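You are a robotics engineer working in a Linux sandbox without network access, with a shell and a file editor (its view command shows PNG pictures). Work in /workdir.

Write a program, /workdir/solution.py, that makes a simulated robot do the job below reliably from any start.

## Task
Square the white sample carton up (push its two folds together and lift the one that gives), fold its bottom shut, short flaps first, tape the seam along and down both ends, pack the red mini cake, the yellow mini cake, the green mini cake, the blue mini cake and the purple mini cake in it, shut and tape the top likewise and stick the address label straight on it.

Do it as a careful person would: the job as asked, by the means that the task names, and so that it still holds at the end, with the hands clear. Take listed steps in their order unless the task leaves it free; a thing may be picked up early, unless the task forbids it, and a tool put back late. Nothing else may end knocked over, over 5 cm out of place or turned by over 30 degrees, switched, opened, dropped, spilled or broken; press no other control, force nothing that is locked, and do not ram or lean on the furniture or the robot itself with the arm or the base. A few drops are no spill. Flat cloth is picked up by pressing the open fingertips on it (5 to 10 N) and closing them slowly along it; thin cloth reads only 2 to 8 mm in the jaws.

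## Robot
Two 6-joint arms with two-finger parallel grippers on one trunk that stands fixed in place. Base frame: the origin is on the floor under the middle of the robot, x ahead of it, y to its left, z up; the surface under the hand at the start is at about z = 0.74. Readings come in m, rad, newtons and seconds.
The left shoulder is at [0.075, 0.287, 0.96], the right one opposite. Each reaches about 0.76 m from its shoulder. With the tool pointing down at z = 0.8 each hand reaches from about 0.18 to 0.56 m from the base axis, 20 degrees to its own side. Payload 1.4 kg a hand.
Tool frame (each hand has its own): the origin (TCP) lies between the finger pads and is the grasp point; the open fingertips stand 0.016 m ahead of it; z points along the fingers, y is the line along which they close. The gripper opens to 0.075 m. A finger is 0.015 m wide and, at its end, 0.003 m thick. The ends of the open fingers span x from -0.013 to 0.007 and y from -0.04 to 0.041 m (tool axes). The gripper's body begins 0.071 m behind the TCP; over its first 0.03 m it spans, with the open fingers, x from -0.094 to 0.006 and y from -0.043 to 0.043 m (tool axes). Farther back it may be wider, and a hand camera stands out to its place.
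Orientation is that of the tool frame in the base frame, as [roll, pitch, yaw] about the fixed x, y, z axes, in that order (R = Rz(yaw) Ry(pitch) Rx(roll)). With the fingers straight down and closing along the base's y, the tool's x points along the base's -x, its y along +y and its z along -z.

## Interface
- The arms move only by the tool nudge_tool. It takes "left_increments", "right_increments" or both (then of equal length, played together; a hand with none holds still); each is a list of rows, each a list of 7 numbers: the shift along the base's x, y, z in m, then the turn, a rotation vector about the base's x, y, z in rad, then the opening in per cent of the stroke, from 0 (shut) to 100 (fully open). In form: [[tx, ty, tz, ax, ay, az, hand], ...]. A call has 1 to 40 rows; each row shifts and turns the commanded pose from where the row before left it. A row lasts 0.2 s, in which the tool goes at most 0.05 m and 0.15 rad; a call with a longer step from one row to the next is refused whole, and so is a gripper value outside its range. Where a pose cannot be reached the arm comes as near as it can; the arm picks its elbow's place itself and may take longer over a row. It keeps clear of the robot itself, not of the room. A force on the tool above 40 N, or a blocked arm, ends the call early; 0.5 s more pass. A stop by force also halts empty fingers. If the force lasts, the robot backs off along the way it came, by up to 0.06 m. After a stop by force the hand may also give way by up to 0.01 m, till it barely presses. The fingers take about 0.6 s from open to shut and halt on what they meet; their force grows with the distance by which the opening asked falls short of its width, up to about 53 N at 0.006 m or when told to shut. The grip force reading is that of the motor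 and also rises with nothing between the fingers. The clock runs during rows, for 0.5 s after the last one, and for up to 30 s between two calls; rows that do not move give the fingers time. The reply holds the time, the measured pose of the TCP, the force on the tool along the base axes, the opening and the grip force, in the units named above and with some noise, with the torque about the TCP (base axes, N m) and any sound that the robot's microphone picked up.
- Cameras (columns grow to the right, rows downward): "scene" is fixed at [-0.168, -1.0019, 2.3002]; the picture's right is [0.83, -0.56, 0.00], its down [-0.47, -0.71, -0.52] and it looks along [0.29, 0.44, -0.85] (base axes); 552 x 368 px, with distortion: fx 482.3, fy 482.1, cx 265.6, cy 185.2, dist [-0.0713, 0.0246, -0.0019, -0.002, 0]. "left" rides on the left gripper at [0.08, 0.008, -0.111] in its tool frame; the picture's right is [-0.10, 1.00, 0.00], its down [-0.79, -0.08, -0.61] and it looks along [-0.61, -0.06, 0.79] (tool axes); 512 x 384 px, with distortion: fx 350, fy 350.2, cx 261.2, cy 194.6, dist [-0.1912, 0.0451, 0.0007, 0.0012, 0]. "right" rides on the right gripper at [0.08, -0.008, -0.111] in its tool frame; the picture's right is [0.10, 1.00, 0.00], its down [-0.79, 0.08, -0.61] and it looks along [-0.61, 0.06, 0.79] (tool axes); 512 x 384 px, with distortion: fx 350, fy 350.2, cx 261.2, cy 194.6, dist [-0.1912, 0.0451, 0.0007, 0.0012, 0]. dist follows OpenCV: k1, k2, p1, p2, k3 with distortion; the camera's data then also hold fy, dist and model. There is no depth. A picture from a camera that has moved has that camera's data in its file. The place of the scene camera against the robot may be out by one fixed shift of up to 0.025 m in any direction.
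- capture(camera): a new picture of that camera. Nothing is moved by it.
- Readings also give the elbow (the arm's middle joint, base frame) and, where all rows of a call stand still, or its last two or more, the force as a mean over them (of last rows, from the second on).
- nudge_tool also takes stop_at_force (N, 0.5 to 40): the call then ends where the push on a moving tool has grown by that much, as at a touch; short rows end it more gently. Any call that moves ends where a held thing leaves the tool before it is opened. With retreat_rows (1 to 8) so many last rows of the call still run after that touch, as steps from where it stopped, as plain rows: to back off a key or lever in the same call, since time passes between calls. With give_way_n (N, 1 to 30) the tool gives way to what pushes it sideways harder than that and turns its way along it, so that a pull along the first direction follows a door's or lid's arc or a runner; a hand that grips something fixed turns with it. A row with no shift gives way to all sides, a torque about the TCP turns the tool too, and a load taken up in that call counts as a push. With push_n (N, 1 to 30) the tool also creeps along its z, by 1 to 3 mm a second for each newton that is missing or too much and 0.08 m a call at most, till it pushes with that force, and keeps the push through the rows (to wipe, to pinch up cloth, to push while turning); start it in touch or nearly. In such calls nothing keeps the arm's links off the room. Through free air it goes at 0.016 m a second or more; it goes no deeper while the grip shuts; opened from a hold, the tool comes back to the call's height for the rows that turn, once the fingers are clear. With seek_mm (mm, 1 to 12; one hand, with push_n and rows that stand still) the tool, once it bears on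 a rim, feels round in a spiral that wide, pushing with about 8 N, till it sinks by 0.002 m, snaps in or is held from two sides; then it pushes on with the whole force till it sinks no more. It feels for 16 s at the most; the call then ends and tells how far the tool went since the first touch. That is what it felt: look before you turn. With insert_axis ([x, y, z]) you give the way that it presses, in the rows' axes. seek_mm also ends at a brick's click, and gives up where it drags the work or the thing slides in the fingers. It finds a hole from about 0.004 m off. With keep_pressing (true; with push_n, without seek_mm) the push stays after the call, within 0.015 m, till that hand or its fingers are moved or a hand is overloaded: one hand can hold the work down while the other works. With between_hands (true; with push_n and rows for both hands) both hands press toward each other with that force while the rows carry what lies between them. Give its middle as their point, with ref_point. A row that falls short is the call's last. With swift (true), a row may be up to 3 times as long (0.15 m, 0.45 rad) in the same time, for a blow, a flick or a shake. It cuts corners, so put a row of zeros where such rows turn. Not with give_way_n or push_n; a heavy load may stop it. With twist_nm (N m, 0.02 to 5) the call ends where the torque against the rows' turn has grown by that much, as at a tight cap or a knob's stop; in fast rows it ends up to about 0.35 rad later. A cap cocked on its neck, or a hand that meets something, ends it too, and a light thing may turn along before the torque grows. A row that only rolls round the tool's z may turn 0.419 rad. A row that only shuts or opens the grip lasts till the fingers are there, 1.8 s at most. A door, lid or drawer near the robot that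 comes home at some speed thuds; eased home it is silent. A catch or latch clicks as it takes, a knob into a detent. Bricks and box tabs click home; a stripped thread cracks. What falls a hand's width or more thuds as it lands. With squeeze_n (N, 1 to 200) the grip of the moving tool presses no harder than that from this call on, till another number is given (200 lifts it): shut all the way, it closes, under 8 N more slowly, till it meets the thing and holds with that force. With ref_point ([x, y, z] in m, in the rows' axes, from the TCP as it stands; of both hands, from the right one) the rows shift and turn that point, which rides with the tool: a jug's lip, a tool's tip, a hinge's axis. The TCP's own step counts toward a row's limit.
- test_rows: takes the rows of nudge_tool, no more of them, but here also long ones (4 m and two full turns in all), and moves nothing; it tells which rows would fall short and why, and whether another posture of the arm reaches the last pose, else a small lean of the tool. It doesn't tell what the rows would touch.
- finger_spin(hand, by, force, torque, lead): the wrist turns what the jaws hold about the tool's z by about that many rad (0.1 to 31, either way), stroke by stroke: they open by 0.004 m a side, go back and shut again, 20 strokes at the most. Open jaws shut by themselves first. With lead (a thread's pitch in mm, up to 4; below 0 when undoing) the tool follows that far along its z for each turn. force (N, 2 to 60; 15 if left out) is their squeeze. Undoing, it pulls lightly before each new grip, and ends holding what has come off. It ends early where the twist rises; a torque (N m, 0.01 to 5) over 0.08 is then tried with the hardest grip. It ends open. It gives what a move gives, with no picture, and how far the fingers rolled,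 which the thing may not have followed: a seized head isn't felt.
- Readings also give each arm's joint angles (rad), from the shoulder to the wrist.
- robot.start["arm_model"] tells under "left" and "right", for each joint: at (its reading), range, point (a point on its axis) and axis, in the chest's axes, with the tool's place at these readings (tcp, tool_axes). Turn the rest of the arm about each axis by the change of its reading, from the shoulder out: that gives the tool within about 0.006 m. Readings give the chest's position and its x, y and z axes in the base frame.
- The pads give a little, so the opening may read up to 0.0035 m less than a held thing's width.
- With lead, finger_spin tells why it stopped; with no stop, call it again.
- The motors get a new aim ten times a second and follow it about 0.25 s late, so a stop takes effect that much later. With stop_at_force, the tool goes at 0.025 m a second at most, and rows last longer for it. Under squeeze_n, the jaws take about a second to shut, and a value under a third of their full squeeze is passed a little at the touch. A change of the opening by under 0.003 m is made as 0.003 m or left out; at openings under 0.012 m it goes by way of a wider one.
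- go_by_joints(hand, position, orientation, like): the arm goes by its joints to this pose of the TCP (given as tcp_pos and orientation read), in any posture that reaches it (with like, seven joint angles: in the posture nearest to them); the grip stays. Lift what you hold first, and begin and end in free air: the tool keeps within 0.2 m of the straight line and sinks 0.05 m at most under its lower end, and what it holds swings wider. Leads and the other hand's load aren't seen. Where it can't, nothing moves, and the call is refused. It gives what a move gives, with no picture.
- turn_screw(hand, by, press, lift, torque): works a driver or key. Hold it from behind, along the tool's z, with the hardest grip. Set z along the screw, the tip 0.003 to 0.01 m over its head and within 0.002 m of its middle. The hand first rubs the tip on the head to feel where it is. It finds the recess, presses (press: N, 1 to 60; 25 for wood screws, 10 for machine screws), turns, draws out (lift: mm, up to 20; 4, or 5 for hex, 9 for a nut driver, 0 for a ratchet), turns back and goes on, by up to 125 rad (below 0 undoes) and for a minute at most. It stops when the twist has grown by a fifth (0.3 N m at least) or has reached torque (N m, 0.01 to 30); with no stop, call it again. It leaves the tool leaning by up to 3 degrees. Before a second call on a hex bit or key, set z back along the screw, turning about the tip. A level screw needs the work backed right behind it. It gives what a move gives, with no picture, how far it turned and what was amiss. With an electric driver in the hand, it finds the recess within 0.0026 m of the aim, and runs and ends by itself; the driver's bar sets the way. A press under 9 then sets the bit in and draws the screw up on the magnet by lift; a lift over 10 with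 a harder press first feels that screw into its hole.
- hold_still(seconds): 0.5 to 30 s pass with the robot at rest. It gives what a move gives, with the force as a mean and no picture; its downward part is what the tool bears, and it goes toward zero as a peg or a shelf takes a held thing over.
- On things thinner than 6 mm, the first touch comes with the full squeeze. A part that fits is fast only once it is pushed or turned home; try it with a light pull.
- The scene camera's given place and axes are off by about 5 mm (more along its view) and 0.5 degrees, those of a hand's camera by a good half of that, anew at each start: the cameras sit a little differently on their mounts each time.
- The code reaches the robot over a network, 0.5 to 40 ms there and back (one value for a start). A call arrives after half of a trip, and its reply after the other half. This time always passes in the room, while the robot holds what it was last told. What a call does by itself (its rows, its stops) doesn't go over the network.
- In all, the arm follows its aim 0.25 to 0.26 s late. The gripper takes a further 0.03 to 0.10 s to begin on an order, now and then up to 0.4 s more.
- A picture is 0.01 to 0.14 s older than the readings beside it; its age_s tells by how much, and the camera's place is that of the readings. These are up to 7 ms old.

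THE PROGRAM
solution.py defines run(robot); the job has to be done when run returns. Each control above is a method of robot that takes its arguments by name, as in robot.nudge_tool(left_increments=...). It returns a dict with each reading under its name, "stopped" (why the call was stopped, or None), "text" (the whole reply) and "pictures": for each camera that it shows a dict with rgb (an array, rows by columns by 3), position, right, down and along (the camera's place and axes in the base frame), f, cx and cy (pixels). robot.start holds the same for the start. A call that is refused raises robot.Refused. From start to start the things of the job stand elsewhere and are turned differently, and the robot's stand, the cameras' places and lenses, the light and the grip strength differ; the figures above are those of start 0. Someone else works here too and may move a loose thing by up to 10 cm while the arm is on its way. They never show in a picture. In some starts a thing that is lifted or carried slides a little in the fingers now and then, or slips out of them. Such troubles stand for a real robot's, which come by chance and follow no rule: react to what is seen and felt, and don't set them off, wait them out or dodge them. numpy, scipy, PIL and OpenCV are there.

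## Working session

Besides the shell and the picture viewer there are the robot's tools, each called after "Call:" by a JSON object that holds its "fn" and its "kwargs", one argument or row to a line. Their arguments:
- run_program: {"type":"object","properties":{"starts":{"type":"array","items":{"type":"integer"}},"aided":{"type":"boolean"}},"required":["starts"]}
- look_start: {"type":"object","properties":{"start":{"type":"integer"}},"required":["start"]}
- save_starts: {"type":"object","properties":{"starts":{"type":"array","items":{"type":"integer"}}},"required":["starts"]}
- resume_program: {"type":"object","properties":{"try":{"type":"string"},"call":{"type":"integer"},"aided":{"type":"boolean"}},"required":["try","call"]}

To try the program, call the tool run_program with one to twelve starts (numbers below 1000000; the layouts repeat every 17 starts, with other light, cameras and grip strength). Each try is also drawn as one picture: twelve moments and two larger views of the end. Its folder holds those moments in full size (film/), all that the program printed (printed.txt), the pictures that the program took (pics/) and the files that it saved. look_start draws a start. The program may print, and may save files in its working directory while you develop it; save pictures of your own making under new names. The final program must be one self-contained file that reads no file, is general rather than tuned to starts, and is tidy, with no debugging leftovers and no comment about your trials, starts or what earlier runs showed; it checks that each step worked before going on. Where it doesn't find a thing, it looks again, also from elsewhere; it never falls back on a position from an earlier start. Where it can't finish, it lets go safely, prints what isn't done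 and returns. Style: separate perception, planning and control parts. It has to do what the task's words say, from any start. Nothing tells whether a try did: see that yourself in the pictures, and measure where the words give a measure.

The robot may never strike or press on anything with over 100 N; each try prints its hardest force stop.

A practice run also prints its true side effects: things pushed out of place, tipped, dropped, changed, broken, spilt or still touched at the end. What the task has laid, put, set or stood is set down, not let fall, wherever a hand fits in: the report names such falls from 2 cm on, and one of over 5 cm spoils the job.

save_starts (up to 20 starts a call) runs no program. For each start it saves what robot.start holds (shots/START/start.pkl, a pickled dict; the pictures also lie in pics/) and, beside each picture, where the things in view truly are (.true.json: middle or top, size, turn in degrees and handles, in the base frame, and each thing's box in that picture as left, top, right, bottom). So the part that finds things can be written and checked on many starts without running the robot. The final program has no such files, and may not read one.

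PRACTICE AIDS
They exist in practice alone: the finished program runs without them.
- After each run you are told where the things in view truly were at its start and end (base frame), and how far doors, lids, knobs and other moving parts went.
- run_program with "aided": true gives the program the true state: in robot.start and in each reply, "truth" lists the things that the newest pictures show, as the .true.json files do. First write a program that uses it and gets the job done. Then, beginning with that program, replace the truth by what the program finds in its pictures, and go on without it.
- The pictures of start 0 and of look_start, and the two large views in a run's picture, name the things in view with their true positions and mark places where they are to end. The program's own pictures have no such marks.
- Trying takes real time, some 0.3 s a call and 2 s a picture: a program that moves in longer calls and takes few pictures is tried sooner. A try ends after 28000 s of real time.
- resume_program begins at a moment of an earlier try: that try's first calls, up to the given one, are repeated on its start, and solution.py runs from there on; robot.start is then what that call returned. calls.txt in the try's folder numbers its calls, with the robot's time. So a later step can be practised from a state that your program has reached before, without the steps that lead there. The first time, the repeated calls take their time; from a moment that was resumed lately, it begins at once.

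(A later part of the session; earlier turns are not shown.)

```bash
cd /workdir/dev; cat geometry.py views.py control.py
```

```text
import contextlib
import itertools

import cv2
import numpy as np
from scipy.optimize import least_squares
from scipy.sparse import coo_matrix
from scipy.sparse.csgraph import connected_components
from scipy.spatial.transform import Rotation

# =====================================================================================
# Geometry and arm kinematics
# =====================================================================================
PI = np.pi
DEG = PI / 180
EX, EY, EZ = np.eye(3)
TABLE_Z = 0.74
SIDE = {"left": 1, "right": -1}
OTHER = {"left": "right", "right": "left"}


class Failure(Exception):
    """A step did not work."""


def vec(*values):
    return np.array(values, float)


def norm(v):
    return float(np.linalg.norm(v))


def unit(v):
    return np.asarray(v, float) / norm(v)


def wrap(angle, period=2 * PI):
    return (angle + period / 2) % period - period / 2


def heading(angle):
    return vec(np.cos(angle), np.sin(angle), 0)


def azimuth(v):
    return float(np.arctan2(v[1], v[0]))


def rx(a):
    c, s = np.cos(a), np.sin(a)
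    return np.array([[1, 0, 0], [0, c, -s], [0, s, c]])


def ry(a):
    c, s = np.cos(a), np.sin(a)
    return np.array([[c, 0, s], [0, 1, 0], [-s, 0, c]])


def rz(a):
    c, s = np.cos(a), np.sin(a)
    return np.array([[c, -s, 0], [s, c, 0], [0, 0, 1]])


def expm(v):
    return cv2.Rodrigues(np.asarray(v, float))[0]


def logm(R):
    return Rotation.from_matrix(R).as_rotvec()


def cross(a, b):
    return vec(a[1] * b[2] - a[2] * b[1], a[2] * b[0] - a[0] * b[2], a[0] * b[1] - a[1] * b[0])


def pose(p=(0, 0, 0), R=None):
    T = np.eye(4)
    T[:3, 3] = p
    if R is not None:
        T[:3, :3] = R
    return T


def inv(T):
    return pose(-T[:3, :3].T @ T[:3, 3], T[:3, :3].T)


def tf(T, points):
    return np.asarray(points, float) @ T[:3, :3].T + T[:3, 3]


def shifted(T, shift):
    return pose(T[:3, 3] + shift, T[:3, :3])


def turned(T, R, about):
    """T turned by R about a fixed point."""
    return pose(about, R) @ pose(-np.asarray(about, float)) @ T


def frame(z, x=None, y=None):
    """Axes with the given z, and with x or y as near as can be to the one given."""
    z = unit(z)
    if x is None:
        x = cross(y, z)
    x = unit(np.asarray(x, float) - z * np.dot(x, z))
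    return np.column_stack([x, cross(z, x), z])


def placed(R, point, at):
    """The pose with axes R that brings its own `point` to `at`."""
    return pose(np.asarray(at, float) - R @ np.asarray(point, float), R)


def difference(A, B):
    """Shift and rotation vector that lead from pose A to pose B."""
    return np.r_[B[:3, 3] - A[:3, 3], logm(B[:3, :3] @ A[:3, :3].T)]


def moved(T, d):
    return pose(T[:3, 3] + d[:3], expm(d[3:]) @ T[:3, :3])


JOINT_LOW = vec(-2.583, -1.535, 0.035, -1.535, 0.035, -2.059)
JOINT_HIGH = vec(3.019, 2.059, 3.054, 1.535, 3.106, 2.059)
ELBOW_STRAIGHT = np.arctan2(0.06, 0.245)
TOOL_AXES = np.array([[0, 0, 1.0], [0, 1, 0], [-1, 0, 0]])
WRIST_TO_TCP = vec(0.044, 0, 0.1663)
FINGERS_DOWN = np.diag([-1.0, 1, -1])


def arm_base(hand):
    return vec(0.06, 0.3 * SIDE[hand], 0.96)


def chain(hand, q):
    """Tool pose, joint places and joint axes of the nominal arm."""
    s = -SIDE[hand]
    R = rz(s * q[0])
    base = arm_base(hand)
    shoulder, pitch_axis = base + R[:, 0] * 0.02, R[:, 1]
    R = R @ ry(q[1])
    elbow = shoulder + R[:, 2] * 0.264
    R = R @ ry(q[2] - PI / 2)
    knuckle = elbow + R @ vec(0.245, 0, 0.06)
    R = R @ ry(q[3])
    wrist, yaw_axis = knuckle + R[:, 0] * 0.074, -s * R[:, 2]
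    R = R @ rz(-s * (q[4] - PI / 2)) @ rx(s * q[5]) @ TOOL_AXES
    return (pose(wrist + R @ WRIST_TO_TCP, R), np.array([base, shoulder, elbow, knuckle, wrist, wrist]),
            np.array([s * EZ, pitch_axis, pitch_axis, pitch_axis, yaw_axis, s * R[:, 2]]))


def forward(hand, q):
    return chain(hand, q)[0]


def inverse(hand, T):
    """Joint angles (elbow up) for one tool pose or an array of them; beyond reach the elbow's angle turns negative."""
    s, R = -SIDE[hand], T[..., :3, :3]
    w = T[..., :3, 3] - R @ WRIST_TO_TCP - arm_base(hand)
    swing = np.arctan2(w[..., 1], w[..., 0])
    c, n = np.cos(swing)[..., None], np.sin(swing)[..., None]
    ahead, across, up = c * R[..., 0, :] + n * R[..., 1, :], c * R[..., 1, :] - n * R[..., 0, :], R[..., 2, :]
    yaw = np.arcsin(np.clip(across[..., 2], -1, 1))
    pitch = wrap(np.arctan2(-up[..., 2], ahead[..., 2]) - PI / 2) + PI / 2
    roll = np.arctan2(across[..., 0], across[..., 1])
    r, h = np.hypot(w[..., 0], w[..., 1]) - 0.02 - 0.074 * np.cos(pitch), w[..., 2] + 0.074 * np.sin(pitch)
    upper, fore = 0.264, np.hypot(0.245, 0.06)
    cosine = (r * r + h * h - upper ** 2 - fore ** 2) / (2 * upper * fore)
    bend = np.arccos(np.clip(cosine, -1, 1))
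    shoulder = np.arctan2(r, h) - np.arctan2(fore * np.sin(bend), upper + fore * np.cos(bend))
    elbow = bend + ELBOW_STRAIGHT
    return np.stack([s * swing, shoulder, np.where(cosine > 1, 0.9 - cosine, elbow), pitch - shoulder - elbow + PI / 2,
                     PI / 2 - s * yaw, s * roll], -1)


def joint_margin(q):
    """How far (rad) postures are from the joints' ends and from the stretched elbow."""
    return np.minimum(np.minimum(q - JOINT_LOW, JOINT_HIGH - q).min(-1), 0.6 * (q[..., 2] - ELBOW_STRAIGHT - 0.2))


class ArmModel:
    """How the true arm differs from its readings: joint zeros, base, camera mount and sag."""
    SPREAD = np.r_[vec(0.4, 0.7, 0.7, 2.5, 2, 2) * DEG, [0.012] * 3, vec(1, 1.5, 0.7) * DEG, [0.003] * 3, [0.3 * DEG] * 3]
    FLEX = vec(0, 0.05, 0.02, 0.5, 0.8, 0.5) * DEG
    PLAY = vec(0, 0, 0, 0.13, 0.07, 0) * DEG

    def __init__(self, hand, errors=None):
        self.hand = hand
        self.errors = np.zeros(18) if errors is None else errors
        self.zeros = self.errors[:6]
        self.base = shifted(turned(np.eye(4), expm(self.errors[9:12]), arm_base(hand)), self.errors[6:9])
        self.mount = pose(self.errors[12:15], expm(self.errors[15:]))
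        self.load = (0.0, vec(0, 0, 0))

    def sag(self, q):
        T, places, axes = chain(self.hand, q)
        centres = np.array([(places[1] + places[2]) / 2, (places[2] + places[3]) / 2, (places[3] + places[4]) / 2,
                            tf(T, (-0.044, 0, -0.17)), tf(T, (-0.035, 0, -0.11)), tf(T, self.load[1])])
        weights = 9.81 * vec(1.3, 0.9, 0.4, 0.35, 0.65, self.load[0])
        torque = np.zeros(6)
        for j in range(1, 6):
            lever = weights[j - 1:] @ (centres[j - 1:] - places[j])
            torque[j] = lever[0] * axes[j, 1] - lever[1] * axes[j, 0]
        return self.FLEX * torque + self.PLAY * np.tanh(torque / 0.03)

    def true_pose(self, q, sag=None):
        return self.base @ forward(self.hand, q + self.zeros + (self.sag(q) if sag is None else sag))

    def joints_for(self, T):
        """The joint readings at which the tool truly is at T."""
        q = self.rough_joints(T)
        return q - self.sag(q)

    def rough_joints(self, poses):
        return inverse(self.hand, inv(self.base) @ poses) - self.zeros

    def margin(self, poses):
        return joint_margin(self.rough_joints(poses))
from geometry import *


# =====================================================================================
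# Perception: pictures and self-calibration
# =====================================================================================
class View:
    """A picture together with the place of its camera."""

    def __init__(self, picture, hand=None, joints=None, model=None):
        self.rgb = picture["rgb"]
        self.K = np.array([[picture["f"], 0, picture["cx"]], [0, picture.get("fy", picture["f"]), picture["cy"]], [0, 0, 1]])
        self.dist = np.array(picture.get("dist", np.zeros(5)), float)
        self.hand, self.joints = hand, joints
        self.T = pose(picture["position"], frame(picture["along"], x=picture["right"]))
        if hand:
            self.in_tool = inv(forward(hand, joints)) @ self.T
            self.sag = model.sag(joints)
            self.T = self.pose_under(model)

    def pose_under(self, model):
        return model.true_pose(self.joints, self.sag) @ self.in_tool @ model.mount

    @property
    def eye(self):
        return self.T[:3, 3]

    def project(self, points):
        """Pixels of points; those behind or far beside the camera land outside the picture."""
        c = tf(inv(self.T), points)
        depth = np.maximum(c[..., 2], 1e-6)
        x, y = c[..., 0] / depth, c[..., 1] / depth
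        r2 = x * x + y * y
        k1, k2, p1, p2, _ = self.dist
        k = 1 + k1 * r2 + k2 * r2 * r2
        uv = np.stack([self.K[0, 0] * (x * k + 2 * p1 * x * y + p2 * (r2 + 2 * x * x)) + self.K[0, 2],
                       self.K[1, 1] * (y * k + p1 * (r2 + 2 * y * y) + 2 * p2 * x * y) + self.K[1, 2]], -1)
        return np.where((r2 > 2)[..., None], -1000.0, uv)

    def shows(self, uv, border=3):
        height, width = self.rgb.shape[:2]
        return (uv[..., 0] > border) & (uv[..., 0] < width - 1 - border) & (uv[..., 1] > border) & (uv[..., 1] < height - 1 - border)

    def directions(self, uv):
        """Undistorted image-plane coordinates of pixels."""
        return cv2.undistortPointsIter(np.asarray(uv, float).reshape(-1, 1, 2), self.K, self.dist, None, None,
                                       (3, 20, 1e-6)).reshape(-1, 2)

    def rays(self, uv):
        xy = self.directions(uv)
        return np.c_[xy, np.ones(len(xy))] @ self.T[:3, :3].T

    def at_height(self, uv, z):
        rays = self.rays(uv)
        return self.eye + rays * ((z - self.eye[2]) / rays[:, 2])[:, None]

    def sample(self, image, uv):
        """Image values at pixels given as an array of shape (rows, columns, 2)."""
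        uv = uv.astype(np.float32)
        return cv2.remap(image, uv[..., 0], uv[..., 1], cv2.INTER_LINEAR)

    def not_dark(self):
        """Pixels well clear of the black gripper and of the picture's border."""
        value = cv2.blur(self.rgb.max(2), (3, 3))
        mask = np.pad((value > 0.45 * np.percentile(value, 80))[1:-1, 1:-1], 1)
        return cv2.erode(mask.astype(np.uint8), np.ones((9, 9), np.uint8))


def plane_grid(T, x_range, y_range, step):
    """Points of a rectangle in the xy plane of pose T; rows run along x, columns along y."""
    X, Y = np.meshgrid(np.arange(*x_range, step), np.arange(*y_range, step), indexing="ij")
    return tf(T, np.stack([X, Y, 0 * X], -1))


def table_features(view):
    """Specks and grain of the table top, found in the picture as it would look from straight above."""
    grid = plane_grid(pose((0, 0, TABLE_Z + 0.005)), (0.15, 0.9), (-0.85, 0.45), 0.001)
    uv = view.project(grid)
    near = np.linalg.norm(grid - view.eye, axis=-1) < min(0.68, 2.1 * (view.eye[2] - TABLE_Z))
    weight = ((view.sample(view.not_dark().astype(np.float32), uv) > 0.99) & near).astype(np.float32)
    grey = view.sample(np.log(cv2.cvtColor(view.rgb, cv2.COLOR_RGB2GRAY).astype(np.float32) + 10), uv)

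    def smooth(sigma):
        return cv2.GaussianBlur(grey * weight, (0, 0), sigma) / (cv2.GaussianBlur(weight, (0, 0), sigma) + 1e-6)

    texture = (128 + 110 * np.tanh((smooth(1) - smooth(8)) * weight / 0.08)).astype(np.uint8)
    sift = cv2.SIFT_create(contrastThreshold=0.02, edgeThreshold=8)
    found = sift.detect(texture, cv2.erode(weight.astype(np.uint8), np.ones((9, 9), np.uint8)))
    spots = sorted({(round(k.pt[0], 2), round(k.pt[1], 2)) for k in found if k.size < 12})
    if len(spots) < 20:
        return None
    keys, descriptors = sift.compute(texture, [cv2.KeyPoint(x, y, 7, 0) for x, y in spots])
    points = grid[0, 0] + 0.001 * np.array([(k.pt[1], k.pt[0], 0) for k in keys])
    pixels = view.project(points)
    colour = view.sample(cv2.blur(view.rgb, (7, 7)).astype(np.float32), pixels[:, None])[:, 0] + 1
    return dict(points=points.astype(np.float32), xy=view.directions(pixels), descriptors=descriptors,
                warmth=np.log(colour[:, 0] / colour[:, 2]))


def match_features(a, b):
    """Index pairs of the features that two views share."""
    cost = (a["descriptors"] ** 2).sum(1)[:, None] + (b["descriptors"] ** 2).sum(1) - 2 * a["descriptors"] @ b["descriptors"].T
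    for k in (0, 1):
        cost[np.abs(a["points"][:, k, None] - b["points"][:, k]) > 0.08] = 1e9
    i, j = np.arange(len(cost)), cost.argmin(1)
    best, mutual = cost[i, j], cost.argmin(0)[j] == i
    cost[i, j] = 1e9
    keep = mutual & (best < 0.64 * cost.min(1)) & (best < 1e8)
    i, j = i[keep], j[keep]
    if len(i) >= 10:
        _, inliers = cv2.findHomography(a["points"][i, :2] * 1000, b["points"][j, :2] * 1000, cv2.RANSAC, 4.0)
        if inliers is not None and inliers.sum() >= 10:
            return i[inliers.ravel() > 0], j[inliers.ravel() > 0]
    return i[:0], j[:0]


def feature_tracks(views):
    """Observations (view, point, direction) of points seen more than once, their rough places, and which are wood."""
    features = {k: f for k, f in enumerate(map(table_features, views)) if f}
    offsets = dict(zip(features, np.cumsum([0] + [len(f["xy"]) for f in features.values()])))
    links = [np.stack([offsets[a] + i, offsets[b] + j]) for a in features for b in features if a < b
             for i, j in [match_features(features[a], features[b])]]
    links = np.concatenate(links, 1)
    seen_in = np.concatenate([np.full(len(f["xy"]), k) for k, f in features.items()])
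    xy, places, warmth = (np.concatenate([f[name] for f in features.values()]) for name in ("xy", "points", "warmth"))
    _, label = connected_components(coo_matrix((np.ones(links.shape[1]), links), shape=(len(xy),) * 2), directed=False)
    count, view_count = np.bincount(label), np.bincount(np.unique(label * 100 + seen_in) // 100)
    keep = (count[label] >= 2) & (view_count[label] == count[label])
    seen_in, xy, places, warmth = seen_in[keep], xy[keep], places[keep], warmth[keep]
    point = np.unique(label[keep], return_inverse=True)[1]
    wood = np.zeros(len(point))
    for hand in SIDE:
        own = np.array([v.hand == hand for v in views])[seen_in]
        if own.sum() < 200:
            raise Failure("the %s camera shows too little of the table" % hand)
        low, high = np.percentile(warmth[own], (3, 90))
        wood[own] = np.abs(warmth[own] - np.median(warmth[own & (warmth > (low + high) / 2)])) < 0.12
    count = np.bincount(point)
    places = np.stack([np.bincount(point, places[:, k]) / count for k in range(3)], 1)
    return seen_in, point, xy, places, np.bincount(point, wood) / count > 0.7


def skew(v):
    zero = 0 * v[:, 0]
    return np.array([[zero, -v[:, 2], v[:, 1]], [v[:, 2], zero, -v[:, 0]], [-v[:, 1], v[:, 0], zero]]).transpose(2, 0, 1)


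def summed(index, values, size):
    total = np.zeros(size + values.shape[1:])
    np.add.at(total, index, values)
    return total


def calibrate(views, tracks=None):
    """Bundle adjustment of both arms' errors from views of the table. Returns the models and the misfit (px)."""
    seen_in, point, xy, places, wood = tracks or feature_tracks(views)
    n, m = len(views), len(places)
    spread = np.tile(ArmModel.SPREAD, 2)
    slack = np.tile(np.r_[[0.0003] * 3, [0.0012] * 3], n)

    def models_of(errors):
        return {hand: ArmModel(hand, errors[18 * k:18 * k + 18]) for k, hand in enumerate(SIDE)}

    def cameras(errors):
        models = models_of(errors)
        return [v.pose_under(models[v.hand]) for v in views]

    def tool_offsets(errors):
        models = models_of(errors)
        return np.concatenate([models[v.hand].true_pose(v.joints, v.sag)[:3, 3] - forward(v.hand, v.joints)[:3, 3]
                               for v in views]) / 0.012

    errors, play = np.zeros(36), np.zeros(6 * n)
    for step in range(18):
        ideal, offsets = cameras(errors), tool_offsets(errors)
        if step % 6 == 0:
            nearby = [errors + e for e in np.eye(36) * 1e-5]
            by_error = np.array([np.concatenate([difference(A, B) for A, B in zip(ideal, cameras(e))]) for e in nearby]).T / 1e-5
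            by_all = np.c_[by_error, np.eye(6 * n)]
            by_offset = np.c_[np.array([tool_offsets(e) - offsets for e in nearby]).T / 1e-5, np.zeros((3 * n, 6 * n))]
        T = np.array([moved(A, d) for A, d in zip(ideal, play.reshape(n, 6))])[seen_in]
        ray = places[point] - T[:, :3, 3]
        local = np.einsum("nji,nj->ni", T[:, :3, :3], ray)
        residual = (local[:, :2] / local[:, 2:] - xy) * 350
        by_point = np.zeros((len(ray), 2, 3))
        by_point[:, 0, 0] = by_point[:, 1, 1] = 350 / local[:, 2]
        by_point[:, :, 2] = -350 * local[:, :2] / local[:, 2:] ** 2
        by_point = by_point @ T[:, :3, :3].transpose(0, 2, 1)
        J = np.concatenate([-by_point, by_point @ skew(ray), by_point, residual[:, :, None]], 2)
        misfit = np.linalg.norm(residual, axis=1)
        N = J.transpose(0, 2, 1) @ J / (0.8 ** 2 * (1 + (misfit / max(0.6, 20 * 0.6 ** step)) ** 2))[:, None, None]
        per_view, per_point = summed(seen_in, N[:, :6], (n,)), summed(point, N[:, 6:9], (m,))
        height = places[:, 2] - TABLE_Z
        flatness = np.where(wood, 1 / (0.001 ** 2 * (1 + (height / max(0.0015, 0.03 * 0.65 ** step)) ** 2)), 1 / 0.03 ** 2)
        per_point[:, 2, 8] += flatness
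        per_point[:, 2, 9] += flatness * height
        V = np.linalg.inv(per_point[:, :, 6:9] + 100 * np.eye(3))
        W = summed((seen_in, point), N[:, :6, 6:9], (n, m)).transpose(0, 2, 1, 3).reshape(6 * n, m, 3)
        Y = np.einsum("anj,njk->ank", W, V).reshape(6 * n, -1)
        A = -Y @ W.reshape(6 * n, -1).T
        for k in range(n):
            A[6 * k:6 * k + 6, 6 * k:6 * k + 6] += per_view[k, :, :6]
        gradient = per_view[:, :, 9].ravel() - Y @ per_point[:, :, 9].ravel()
        prior = 1 / np.r_[spread, slack] ** 2
        change = -np.linalg.solve(by_all.T @ A @ by_all + by_offset.T @ by_offset + np.diag(prior),
                                  by_all.T @ gradient + by_offset.T @ offsets + prior * np.r_[errors, play])
        errors, play = errors + change[:36], play + change[36:]
        places = places - np.einsum("njk,nk->nj", V, per_point[:, :, 9] + np.einsum("anj,a->nj", W, by_all @ change))
    models = models_of(errors)
    for view, d in zip(views, play.reshape(n, 6)):
        view.T = moved(view.pose_under(models[view.hand]), d)
    return models, float(np.median(misfit))
from views import *


# =====================================================================================
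# Control: moving the arms
# =====================================================================================
STROKE = 0.075
TIP = vec(0, 0, 0.016)
STIFFNESS = vec(80, 80, 80, 10, 10, 10)


class Step:
    """A true pose of the tool, the force that it is to exert there at one of its points, and its opening."""

    def __init__(self, T, force=(0, 0, 0), at=TIP, opening=None, torque=(0, 0, 0)):
        self.T, self.at, self.opening = T, at, opening
        self.wrench = np.r_[force, cross(T[:3, :3] @ at, force) + torque]

    def shifted(self, shift):
        step = Step(shifted(self.T, shift), at=self.at, opening=self.opening)
        step.wrench = self.wrench
        return step

    def toward(self, other, part):
        step = Step(moved(self.T, difference(self.T, other.T) * part), opening=self.opening + (other.opening - self.opening) * part)
        step.wrench = self.wrench + (other.wrench - self.wrench) * part
        return step


def jacobian(hand, q):
    T, places, axes = chain(hand, q)
    return np.c_[np.cross(axes, T[:3, 3] - places), axes].T


class Arms:
    """Both arms, moved in true coordinates through their calibrated models."""

    def __init__(self, robot):
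        self.robot = robot
        self.reading = robot.start
        self.model = {hand: ArmModel(hand) for hand in SIDE}
        self.aim, self.goal, self.bias = {}, {}, {hand: np.zeros(3) for hand in SIDE}
        for hand in SIDE:
            self.stay(hand, STROKE)

    def stay(self, hand, opening=None):
        """Take the place where the hand has got to as its aim."""
        self.aim[hand] = self.read_pose(hand)
        self.goal[hand] = Step(self.where(hand), opening=self.goal[hand].opening if opening is None else opening)

    def adopt(self, models):
        self.model = models
        for hand in SIDE:
            self.goal[hand].T = models[hand].true_pose(inverse(hand, self.aim[hand]))

    def joints(self, hand):
        return np.delete(np.array(self.reading[hand + "_joint angles"], float), 2)

    def read_pose(self, hand):
        return pose(self.reading[hand + "_tcp_pos"], Rotation.from_euler("xyz", self.reading[hand + "_orientation"]).as_matrix())

    def where(self, hand):
        """The true pose of the tool."""
        return self.model[hand].true_pose(self.joints(hand))

    def aimed(self, hand):
        return self.goal[hand].T

    def width(self, hand):
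        return self.reading[hand + "_grip_width"]

    def force(self, hand):
        return np.array(self.reading[hand + "_contact_force"], float)

    def pushing(self, hand, at=TIP):
        """The force that the tool exerts at one of its points, judged by how far the joints have given way."""
        q = self.joints(hand)
        J, T, (mass, centre) = jacobian(hand, q), forward(hand, q), self.model[hand].load
        torques = STIFFNESS * (inverse(hand, self.aim[hand]) - q) - J.T @ Step(T, 9.81 * mass * EZ, centre).wrench
        J = J[:3] + np.cross(J[3:].T, T[:3, :3] @ at).T
        friction = vec(0.5, 0.8, 0.8, 0.2, 0.12, 0.12)
        return np.linalg.lstsq(J.T / friction[:, None], torques / friction, rcond=None)[0]

    def look(self, camera):
        picture = self.robot.capture(camera=camera)["pictures"][camera]
        return View(picture, camera, self.joints(camera), self.model[camera]) if camera in SIDE else View(picture)

    def command_for(self, hand, step):
        q = self.model[hand].joints_for(step.T)
        if min((q - JOINT_LOW).min(), (JOINT_HIGH - q).min()) < -0.01:
            raise Failure("a pose is beyond the reach of the %s arm" % hand)
        mass, centre = self.model[hand].load
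        q = q + jacobian(hand, q).T @ (step.wrench + Step(step.T, 9.81 * mass * EZ, centre).wrench) / STIFFNESS
        return forward(hand, np.clip(q, JOINT_LOW + 0.002, JOINT_HIGH - 0.002))

    def play(self, steps, **options):
        """Send equally long lists of steps, one per hand. Returns why the motion was cut short, or None."""
        commands = {hand: [self.command_for(hand, step) for step in steps[hand]] for hand in steps}
        for first in range(0, max(map(len, steps.values())), 40):
            arguments = dict(options)
            for hand in steps:
                rows = arguments[hand + "_increments"] = []
                for T, step in zip(commands[hand][first:first + 40], steps[hand][first:]):
                    rows.append(difference(self.aim[hand], T).tolist() + [100 * min(1, max(0, step.opening / STROKE))])
                    self.aim[hand], self.goal[hand] = T, step
            self.reading = self.robot.nudge_tool(**arguments)
            reason = self.reading["stopped"] or ("out of reach" if "out of reach" in self.reading["text"] else None)
            if reason:
                for hand in steps:
                    self.stay(hand)
                return reason
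        return None

    def follow(self, paths, speed=0.12, turn=0.5, rest=0, **options):
        """Lead each hand through its poses or steps, all hands in step, at up to speed (m/s) and turn (rad/s)."""
        count = max(map(len, paths.values()))
        paths = {hand: [self.goal[hand]] + [s if isinstance(s, Step) else Step(s) for s in list(path) + [path[-1]] * (count - len(path))]
                 for hand, path in paths.items()}
        seconds = np.full(count, 1e-6)
        for hand, path in paths.items():
            for k, (a, b) in enumerate(zip(path, path[1:])):
                b.opening = a.opening if b.opening is None else b.opening
                d, sent = difference(a.T, b.T), difference(self.command_for(hand, a), self.command_for(hand, b))
                seconds[k] = max(seconds[k], norm(d[:3]) / speed, norm(d[3:]) / turn, norm(sent[:3]) / 0.21, norm(sent[3:]) / 0.64,
                                 norm(b.wrench[:3] - a.wrench[:3]) / 15, abs(b.opening - a.opening) / 0.125)
        clock = np.r_[0, np.cumsum(seconds)]
        rows = int(np.ceil(clock[-1] / 0.2))
        places = np.interp(np.r_[np.arange(1, rows + 1) / rows, [1] * rest] * clock[-1], clock, np.arange(count + 1))
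        return self.play({hand: [path[k].toward(path[k + 1], place - k) for place in places for k in [min(int(place), count - 1)]]
                          for hand, path in paths.items()}, **options)

    def go(self, hand, *path, **options):
        return self.follow({hand: path}, **options)

    def postures_along(self, hand, postures, count=40):
        """Evenly spaced postures from the present one through the given ones."""
        postures = [self.model[hand].joints_for(self.aimed(hand))] + list(postures)
        knots = np.r_[0, np.cumsum([np.abs(b - a).max() + 1e-9 for a, b in zip(postures, postures[1:])])]
        return np.array([np.interp(np.linspace(0, knots[-1], count + 1)[1:], knots, joint) for joint in np.transpose(postures)]).T

    def swing(self, routes, opening=None, speed=0.21, turn=0.64):
        """Move by the joints through lists of postures, both hands at once."""
        paths = {}
        for hand, postures in routes.items():
            along, self.bias[hand] = self.postures_along(hand, postures), np.zeros(3)
            start, end = self.goal[hand].opening, (opening or {}).get(hand, self.goal[hand].opening)
            paths[hand] = [Step(self.model[hand].true_pose(q), opening=width) for q, width in zip(along, np.linspace(start, end, len(along)))]
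        return self.follow(paths, speed, turn)

    def jump(self, hand, q):
        """A quick move of an empty hand through free air."""
        T = forward(hand, q)
        self.reading = self.robot.go_by_joints(hand=hand, position=T[:3, 3].tolist(), like=np.insert(q, 2, 0).tolist(),
                                               orientation=Rotation.from_matrix(T[:3, :3]).as_euler("xyz").tolist())
        self.aim[hand], self.goal[hand] = T, Step(self.model[hand].true_pose(q), opening=self.goal[hand].opening)
        if self.reading["stopped"]:
            self.stay(hand)
        return self.reading["stopped"]

    def grip(self, hand, opening, rows=3, **options):
        step = self.goal[hand].toward(self.goal[hand], 0)
        step.opening = opening
        return self.play({hand: [step] * rows}, **options)

    def rest(self, seconds=0.5):
        self.reading = self.robot.hold_still(seconds=seconds)

    def settle(self, targets, tolerance=0.0015, tries=3):
        """Make up for the joints' friction till the tools truly stand at their targets."""
        for _ in range(tries):
            errors = {hand: difference(self.where(hand), T) for hand, T in targets.items()}
            off = {hand: d for hand, d in errors.items() if norm(d[:3]) > tolerance or norm(d[3:]) > 10 * tolerance}
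            if not off:
                break
            self.follow({hand: [moved(self.aimed(hand), 0.8 * d)] for hand, d in off.items()})

    def track(self, legs, free=np.eye(3), gain=0.6, **options):
        """Follow legs of steps, one leg a call, and make up along the free directions for where the tools fall short."""
        for leg in legs:
            stop = self.follow({hand: [step.shifted(self.bias[hand]) for step in steps] for hand, steps in leg.items()}, **options)
            if stop:
                raise Failure("an arm was stopped: %s" % stop)
            for hand, steps in leg.items():
                short = tf(steps[-1].T, steps[-1].at) - tf(self.where(hand), steps[-1].at)
                self.bias[hand] = np.clip(self.bias[hand] + gain * (short @ np.transpose(free)) @ free, -0.03, 0.03)
```

```bash
cd /workdir/dev; cat survey.py planning.py things.py search.py
```

```text
from control import *
SURVEY = {
    "left": [(-0.4, -0.4, 2.1, 1.3, 1.3, -1.6), (0.8, 0.1, 2.1, 1.1, 2.4, -1.0), (0.6, 0.3, 1.4, 1.2, 1.8, -0.8),
             (0.6, 0.1, 1.6, 1.0, 1.6, 0.4), (0.4, -0.4, 2.3, 0.4, 1.2, 1.7), (0.2, 0.0, 2.2, 0.3, 0.8, 1.4),
             (0.2, 0.4, 1.7, 1.3, 0.8, 1.6), (0.0, 0.0, 1.5, 1.4, 1.57, 0.0)],
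    "right": [(0.7, -0.1, 2.2, 0.5, 2.4, -0.9), (0.0, -0.2, 2.2, 0.7, 2.3, -1.8), (-0.8, 0.4, 1.4, 1.3, 1.6, -1.1),
              (-0.8, 0.0, 2.1, 0.9, 0.9, 1.4), (-0.3, 0.0, 1.7, 1.3, 1.8, 1.6), (0.4, 0.2, 1.3, 1.4, 1.5, 1.5),
              (0.2, 0.3, 1.9, 0.8, 0.8, 1.8), (0.0, -0.1, 1.5, 1.3, 1.57, 0.0)]}
PARK = {"left": vec(-0.5, -0.3, 1.7, 1.3, 1.57, 0), "right": vec(-0.7, -0.3, 1.7, 1.3, 1.57, 0)}
def survey(arms):
    views=[]
    arms.swing({h:[PARK[h]] for h in SIDE})
    for hand in SIDE:
        for q in SURVEY[hand]:
            arms.jump(hand,vec(*q)); arms.rest(); views.append(arms.look(hand))
        arms.jump(hand,PARK[hand])
    return views
from survey import *


# =====================================================================================
# Planning: clearances and paths
# =====================================================================================
def balls(a, b, radius, count):
    """A row of spheres (x, y, z, radius) from a to b."""
    return np.c_[np.linspace(a, b, count), np.full(count, radius)]


def hand_balls(hand, opening):
    """Spheres that cover the gripper and its camera in the tool frame; the first four are the fingers' ends."""
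    half = opening / 2
    fingers = [(x, side * (half + y), z, r) for x, y, z, r in (
        (-0.002, 0, 0.011, 0.005), (-0.004, 0, -0.004, 0.009), (-0.009, 0.001, -0.024, 0.014), (-0.008, 0.007, -0.052, 0.015),
        (-0.035, 0.007, -0.052, 0.015), (-0.06, 0.007, -0.066, 0.013)) for side in (-1, 1)]
    body = [(x, y, -0.088, 0.02) for x in (-0.012, -0.044, -0.076) for y in (-0.027, 0, 0.027)]
    camera = vec(0.08, 0.008 * SIDE[hand], -0.115)
    return np.vstack([fingers, body, balls((-0.044, 0, -0.125), (-0.044, 0, -0.18), 0.038, 3),
                      balls((0, 0, -0.112), camera, 0.008, 5)[:-1], np.r_[camera, 0.018]])


def turns(axis, angles):
    """Rotations about a coordinate axis by many angles."""
    i, j = (axis + 1) % 3, (axis + 2) % 3
    R = np.zeros((len(angles), 3, 3))
    R[:, axis, axis] = 1
    R[:, i, i] = R[:, j, j] = np.cos(angles)
    R[:, j, i] = np.sin(angles)
    R[:, i, j] = -R[:, j, i]
    return R


def arm_balls(model, postures, in_hand):
    """Centres (posture, sphere, xyz) and radii of the spheres of a hand and of its arm."""
    s, q = -SIDE[model.hand], np.atleast_2d(postures) + model.zeros
    R = turns(2, s * q[:, 0])
    shoulder = arm_base(model.hand) + 0.02 * R[:, :, 0]
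    R = R @ turns(1, q[:, 1])
    elbow = shoulder + 0.264 * R[:, :, 2]
    R = R @ turns(1, q[:, 2] - PI / 2)
    heel, knuckle = elbow + 0.06 * R[:, :, 2] + 0.06 * R[:, :, 0], elbow + R @ vec(0.245, 0, 0.06)
    R = R @ turns(1, q[:, 3])
    wrist = knuckle + 0.074 * R[:, :, 0]
    motor = wrist + 0.066 * R[:, :, 2]
    R = R @ turns(2, -s * (q[:, 4] - PI / 2)) @ turns(0, s * q[:, 5]) @ TOOL_AXES
    tool = wrist[:, None] + (in_hand[:, :3] + WRIST_TO_TCP) @ R.transpose(0, 2, 1)
    links = ([motor, (motor + knuckle) / 2] + list(np.linspace(knuckle, heel, 5)) + list(np.linspace(elbow, shoulder, 5)[:3]))
    radii = [0.04, 0.036] + [0.042] * 5 + [0.048] * 3
    return tf(model.base, np.concatenate([tool, np.stack(links, 1)], 1)), np.r_[in_hand[:, 3], radii]


class Block:
    """A box-shaped obstacle, given by its range along each axis of a frame."""

    def __init__(self, T, x, y, z):
        self.T, self.half = T @ pose(np.mean([x, y, z], 1)), np.abs(np.diff([x, y, z]).ravel()) / 2

    def distance(self, points):
        outside = np.abs((points - self.T[:3, 3]) @ self.T[:3, :3]) - self.half
        return np.sqrt((np.maximum(outside, 0) ** 2).sum(-1)) + np.minimum(outside.max(-1), 0)


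class Solid(list):
    """Blocks that stand fixed."""

    def blocks(self):
        return self


TABLE = Solid([Block(np.eye(4), (-2, 2), (-2, 2), (0, TABLE_Z))])
TRUNK = Solid([Block(np.eye(4), (-0.3, 0.155), (-0.47, 0.47), (0.7, 0.89)), Block(np.eye(4), (-0.1, 0.06), (-0.06, 0.06), (0.9, 2))])


def gaps(centres, radii, blocks):
    """For each posture, the least distance between its spheres and the blocks."""
    return np.min([(block.distance(centres) - radii).min(-1) for block in blocks], 0)


def gaps_between(a, b):
    """For each posture, the least distance between two sets of spheres."""
    (A, ra), (B, rb) = a, b
    square = (A ** 2).sum(-1)[:, :, None] + (B ** 2).sum(-1)[:, None] - 2 * A @ B.transpose(0, 2, 1)
    return (np.sqrt(np.maximum(square, 0)) - ra[:, None] - rb).min((1, 2))


class Room:
    """Judges the postures of one arm among the obstacles and beside the other arm."""

    def __init__(self, model, in_hand, blocks, other=None):
        self.model, self.in_hand, self.blocks, self.other = model, in_hand, blocks, other

    def clearance(self, postures):
        own = arm_balls(self.model, postures, self.in_hand)
        gap = gaps(*own, self.blocks)
        return gap if self.other is None else np.minimum(gap, gaps_between(own, self.other))

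    def route(self, start, goal, wanted=0.025, tries=600):
        """Postures that lead from start to goal by straight joint moves, or None."""
        ends, spare = np.array([start, goal]), self.clearance([start, goal]) - 0.003

        def free(a, b):
            q = np.linspace(a, b, int(np.abs(b - a).max() / 0.04) + 2)
            needed = np.minimum(wanted, (spare + 0.04 * np.abs(q[:, None] - ends).max(-1)).min(1))
            return bool((self.clearance(q) >= needed).all())

        if free(start, goal):
            return [goal]
        random = np.random.default_rng(0)
        trees = [[start]], [[goal]]
        for k in range(tries):
            centre = start + (goal - start) * random.random() + vec(0, -0.25, -0.1, 0, 0, 0)
            target = np.clip(centre + random.normal(0, min(0.8, 0.2 + k / 200), 6), JOINT_LOW + 0.08, JOINT_HIGH - 0.08)
            target[2] = max(target[2], 0.7)
            reached = []
            for tree in trees:
                path = min(tree, key=lambda path: norm(path[-1] - target))
                for part in (1, 0.4):
                    q = path[-1] + (target - path[-1]) * part
                    if free(path[-1], q):
                        tree.append(path + [q])
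                        reached += [tree[-1]] * (part == 1)
                        break
            if len(reached) == 2:
                path = reached[0] + reached[1][-2::-1]
                for _ in range(3):
                    path = [q for a, b in zip(path, path[1:]) for q in (a, (a + b) / 2)] + [goal]
                    short, k = [start], 0
                    while k < len(path) - 1:
                        k = next(j for j in range(len(path) - 1, k, -1) if j == k + 1 or free(path[k], path[j]))
                        short.append(path[k])
                    path = short
                return path[1:]
        return None
from planning import *


# =====================================================================================
# The things of the job
# =====================================================================================
LENGTH, WIDTH, HEIGHT, FLAP, CARD = 0.2435, 0.1735, 0.101, 0.086, 0.0035
SHORT_HEIGHT = HEIGHT - 2 * CARD
END, TOP = (LENGTH + CARD) / 2, (HEIGHT + CARD) / 2
LEFT_FLAP, RIGHT_FLAP, NEAR_FLAP, FAR_FLAP = (1, 0, -1), (1, 0, 1), (1, 1, -1), (1, 1, 1)
FLAT = 88 * DEG


class Carton:
    """The carton's frame lies in its middle, x along the seam and z through the end that is being worked on.
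    Flaps are named (end, axis, side); their angles count inward from the wall. Shear is what it lacks of being square."""
    MIDDLE = vec(0, 0, 0)

    def __init__(self, T, flaps=None, shear=0.0):
        self.T, self.shear = T, shear
        self.flaps = dict(flaps or {(end, axis, side): 0.0 for end in (1, -1) for axis in (0, 1) for side in (1, -1)})

    def at(self, x, y, z):
        return tf(self.T, (x, y, z))

    def moved_to(self, T):
        return Carton(T, self.flaps, self.shear)

    def folded(self, flaps):
        return Carton(self.T, {**self.flaps, **flaps}, self.shear)

    def other_end(self):
        """The same carton with its frame turned to the other end."""
        flaps = {(-end, axis, -side if axis else side): angle for (end, axis, side), angle in self.flaps.items()}
        return Carton(self.T @ pose(R=rx(PI)), flaps, -self.shear)

    def hinge(self, end, axis, side):
        """Frame on a flap's crease: x outward, z along the wall toward the flap."""
        skew = rz(-self.shear)
        if axis:
            middle, outward = skew[:, 1] * WIDTH / 2 * side + end * HEIGHT / 2 * EZ, side * EY
        else:
            middle, outward = EX * LENGTH / 2 * side + end * SHORT_HEIGHT / 2 * EZ, side * skew[:, 0]
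        return self.T @ pose(middle, frame(end * EZ, x=outward))

    def flap(self, key, angle=None):
        """The crease's frame, turned inward with its flap."""
        return self.hinge(*key) @ pose(R=ry(-(self.flaps[key] if angle is None else angle)))

    def blocks(self, without=()):
        blocks = []
        for key in self.flaps:
            half = (WIDTH, LENGTH)[key[1]] / 2
            if key[0] == 1:
                blocks.append(Block(self.hinge(*key), (-CARD / 2, CARD / 2), (-half, half), (-HEIGHT, 0)))
            if key not in without:
                blocks.append(Block(self.flap(key), (-CARD / 2, CARD / 2), (-half, half), (0, FLAP)))
        return blocks

    def points(self):
        """Points on the outlines of the walls and flaps."""
        outline = np.array([(0, y, z) for y in np.linspace(-1, 1, 7) for z in (-1, 0, 1)])
        return np.concatenate([tf(block.T, outline * block.half) for block in self.blocks()])


def on_table(place, yaw=0.0, height=0.0):
    return pose((place[0], place[1], TABLE_Z + height), rz(yaw))


def lying(yaw):
    """Axes of a carton that lies on a long wall with its working end toward the robot."""
    return rz(yaw) @ rx(PI / 2)


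def lying_carton(place, yaw, shear, flaps=None):
    """A carton on its long wall, the middle of that wall at the place."""
    middle = vec(np.sin(shear) * WIDTH / 2, CARD / 2 + max(0.003, np.cos(shear) * WIDTH / 2), 0)
    return Carton(pose((place[0], place[1], TABLE_Z), lying(yaw)) @ pose(middle), flaps, shear)


def footing(carton):
    """Place and yaw of the wall on which a carton lies."""
    return carton.at(-np.sin(carton.shear) * WIDTH / 2, 0, 0)[:2], azimuth(carton.T[:3, 0])


class Gun:
    """The tape gun's frame lies in its roller, x from the handle to the roller, y toward the roll and z along the roller."""
    MASS, CENTRE, MIDDLE = 0.42, vec(-0.125, 0.045, 0), vec(-0.1415, 0.0505, 0)
    ROLLER, HALF_WIDTH = 0.012, 0.029
    BALLS = np.vstack([balls((0, 0, -0.015), (0, 0, 0.015), 0.015, 2), balls((-0.03, 0.012, 0), (-0.055, 0.015, 0), 0.027, 2),
                       [np.r_[vec(-0.1045, 0.059, 0) + 0.031 * heading(a), 0.029] for a in np.arange(8) * PI / 4],
                       balls((-0.15, 0.005, -0.011), (-0.15, 0.09, -0.011), 0.018, 3), balls((-0.17, 0.032, 0), (-0.283, 0.032, 0), 0.017, 5)])

    def __init__(self, T):
        self.T = T

    @classmethod
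    def lying_at(cls, place, yaw):
        return cls(on_table(place, yaw, cls.HALF_WIDTH) @ pose(-cls.MIDDLE))

    def points(self):
        return tf(self.T, [(x, y, z) for z in (-0.025, 0.025) for x, y in (
            (0.012, 0), (-0.02, 0.04), (-0.06, -0.005), (-0.06, 0.09), (-0.1045, 0.113), (-0.15, 0.095), (-0.15, 0), (-0.22, 0.032), (-0.295, 0.032))])

    def blocks(self):
        return [Block(self.T, (-0.158, -0.05), (0.0, 0.113), (-0.029, 0.029)), Block(self.T, (-0.06, 0.012), (-0.012, 0.04), (-0.029, 0.029)),
                Block(self.T, (-0.295, -0.15), (0.021, 0.043), (-0.029, 0.017))]


class Cake:
    """A mini cake; its frame lies in the middle of its base."""
    RADIUS, HEIGHT = 0.0275, 0.04
    BALLS = np.array([np.r_[0.009 * heading(a)[:2], 0.02, 0.02] for a in np.arange(4) * PI / 2])

    def __init__(self, T):
        self.T = T

    def blocks(self):
        return [self]

    def distance(self, points):
        local = tf(inv(self.T), points)
        outside = np.stack([np.hypot(local[..., 0], local[..., 1]) - self.RADIUS, np.abs(local[..., 2] - self.HEIGHT / 2) - self.HEIGHT / 2], -1)
        return np.sqrt((np.maximum(outside, 0) ** 2).sum(-1)) + np.minimum(outside.max(-1), 0)


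class Feeder:
    """The label feeder; its frame lies in the middle of the label, x from the free end inward."""
    LABEL, HEIGHT = vec(0.114, 0.076), 0.075

    def __init__(self, T):
        self.T = T

    def blocks(self):
        return [Block(self.T, (-0.033, 0.087), (-0.06, 0.06), (-self.HEIGHT, 0)), Block(self.T, (-0.057, 0.057), (-0.038, 0.038), (-0.001, 0.001))]


class Bench:
    """The free part of the table: its frame lies on the near edge, x inward; the board's foot stands `depth` behind it."""

    def __init__(self, T, depth):
        self.T, self.depth = T, depth

    def inside(self, points):
        """How far points lie behind the near edge."""
        return tf(inv(self.T), points)[..., 0]

    def edge(self, y):
        return -self.inside(vec(0, y, 0)) / self.T[0, 0]

    def blocks(self):
        return [Block(self.T @ pose((self.depth, 0, 0), ry(12 * DEG)), (0, 0.3), (-1, 1), (-0.1, 0.45))]


def carried(T, spheres):
    return np.c_[tf(T, spheres[:, :3]), spheres[:, 3]]
from things import *


def roomiest(merits, step=1):
    """Merits by (waypoint, manner, setting): one manner, and a setting at each waypoint that changes by little.
    Returns the manner, the settings and their least merit."""
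    cost = np.exp(-np.clip(merits, -0.5, 0.5) / 0.06)
    settings = np.arange(merits.shape[2])
    change = np.abs(settings[:, None] - settings)
    change = np.where(change > step, 1e9, 0.003 * change ** 2)
    total, came_from = cost[0], []
    for row in cost[1:]:
        options = total[:, None, :] + change
        came_from.append(options.argmin(2))
        total = options.min(2) + row
    manner, setting = np.unravel_index(total.argmin(), total.shape)
    chosen = [setting]
    for back in came_from[::-1]:
        chosen.insert(0, back[manner, chosen[0]])
    return manner, chosen, float(merits[np.arange(len(chosen)), manner, chosen].min())


ATTITUDES = np.array([rz(a * DEG) @ ry((p - 90) * DEG) @ FINGERS_DOWN @ rz(r * DEG)
                      for p in range(20, 101, 10) for a in range(-105, 106, 15) for r in range(-100, 101, 25)])


def poses_at(points, attitudes, held=TIP):
    """Poses by (point, attitude) that bring a point of the tool to each of the points."""
    T = np.tile(np.eye(4), (len(points), len(attitudes), 1, 1))
    T[..., :3, :3], T[..., :3, 3] = attitudes, np.asarray(points)[:, None] - attitudes @ held
    return T


def best_pair(arms, poses, merits, opening, count=40):
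    """Of each hand's paths, poses by (waypoint, choice), the two that are roomiest together, and their merit."""
    top = {hand: np.argsort(-merits[hand])[:count] for hand in SIDE}
    spheres = {hand: [arms.spheres(hand, poses[hand][:, k], opening) for k in top[hand]] for hand in SIDE}
    found = (-9, 0, 0)
    for i, a in zip(top["left"], spheres["left"]):
        for j, b in zip(top["right"], spheres["right"]):
            own = min(merits["left"][i], merits["right"][j]) + 0.05 * (merits["left"][i] + merits["right"][j])
            if own > found[0]:
                found = max(found, (min(own, 12 * gaps_between(a, b).min()), i, j))
    return {"left": poses["left"][:, found[1]], "right": poses["right"][:, found[2]]}, found[0]


def smoothest(poses, merits, turn=0.45, stiffness=0.3):
    """One of the poses, given by (waypoint, choice), at each waypoint: roomy ones, with small turns between them."""
    good = [np.argsort(-row)[:400] for row in merits]
    total, came_from = 0, []
    for k, chosen in enumerate(good):
        if k:
            trace = poses[k][chosen, :3, :3].reshape(-1, 9) @ poses[k - 1][good[k - 1], :3, :3].reshape(-1, 9).T
            angle = np.arccos(np.clip((trace - 1) / 2, -1, 1))
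            options = total + np.where(angle > turn, 1e9, stiffness * angle ** 2)
            came_from.append(options.argmin(1))
            total = options.min(1)
        total = total + np.exp(-np.clip(merits[k][chosen], -0.5, 0.5) / 0.06)
    picks = [int(total.argmin())]
    for back in came_from[::-1]:
        picks.insert(0, back[picks[0]])
    picks = [chosen[pick] for chosen, pick in zip(good, picks)]
    return [row[k] for row, k in zip(poses, picks)], min(row[k] for row, k in zip(merits, picks)) - 9 * (total.min() > 1e8)


def smoothest_pair(arms, poses, merits, opening, **options):
    """Paths for both hands that also keep them clear of each other."""
    def beside(hand, path):
        return smoothest(poses[hand], [kept_apart(arms, hand, choices, row, opening, arms.spheres(OTHER[hand], [T], opening))
                                       for row, choices, T in zip(merits[hand], poses[hand], path)], **options)

    results = []
    for hand in SIDE:
        paths, worth = {hand: smoothest(poses[hand], merits[hand], **options)[0]}, {}
        for _ in range(3):
            hand = OTHER[hand]
            paths[hand], worth[hand] = beside(hand, paths[OTHER[hand]])
        results.append((paths, min(worth.values())))
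    return max(results, key=lambda result: result[1])


def cone(direction, tilts, around=12, rolls=12):
    """Attitudes whose z leans from a direction by the given angles (degrees)."""
    F = frame(direction, x=vec(0.1, 0.2, 0.3))
    return np.array([F @ rz(a) @ ry(tilt * DEG) @ rz(roll - a) for tilt in tilts
                     for a in np.arange(around if tilt else 1) * 2 * PI / around for roll in np.arange(rolls) * 2 * PI / rolls])


def between(A, B, part):
    return moved(A, difference(A, B) * part)


def along(path, knots):
    """The pose, as a function of a value, on a path whose poses belong to the knots."""
    def at(value):
        place = np.interp(value, knots, range(len(knots))) if knots[0] < knots[-1] else np.interp(-value, -np.array(knots), range(len(knots)))
        k = min(int(place), len(knots) - 2)
        return between(path[k], path[k + 1], place - k)
    return at


def best(choices, merits, what, enough=0.3, liking=0.0):
    """The choice with the highest merit; among those with enough, the best liked."""
    k = int(np.argmax(np.minimum(merits, enough) + 0.01 * np.asarray(merits) + liking))
    require(merits[k], what)
    return choices[k]


def require(merit, what):
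    if merit < -0.04:
        raise Failure("there is no room or reach to %s" % what)


def apart(arms, hand, poses, opening, spheres):
    """Merits of poses for keeping clear of the other arm in all of its given postures."""
    own = arms.spheres(hand, poses, opening)
    return 0.03 + 10 * np.min([gaps_between(own, (centres[None], spheres[1])) for centres in spheres[0]], 0)


def kept_apart(arms, hand, poses, merits, opening, spheres):
    merits, fit = np.array(merits), np.asarray(merits) > -0.1
    if fit.any():
        merits[fit] = np.minimum(merits[fit], apart(arms, hand, poses[fit], opening, spheres))
    return merits
```

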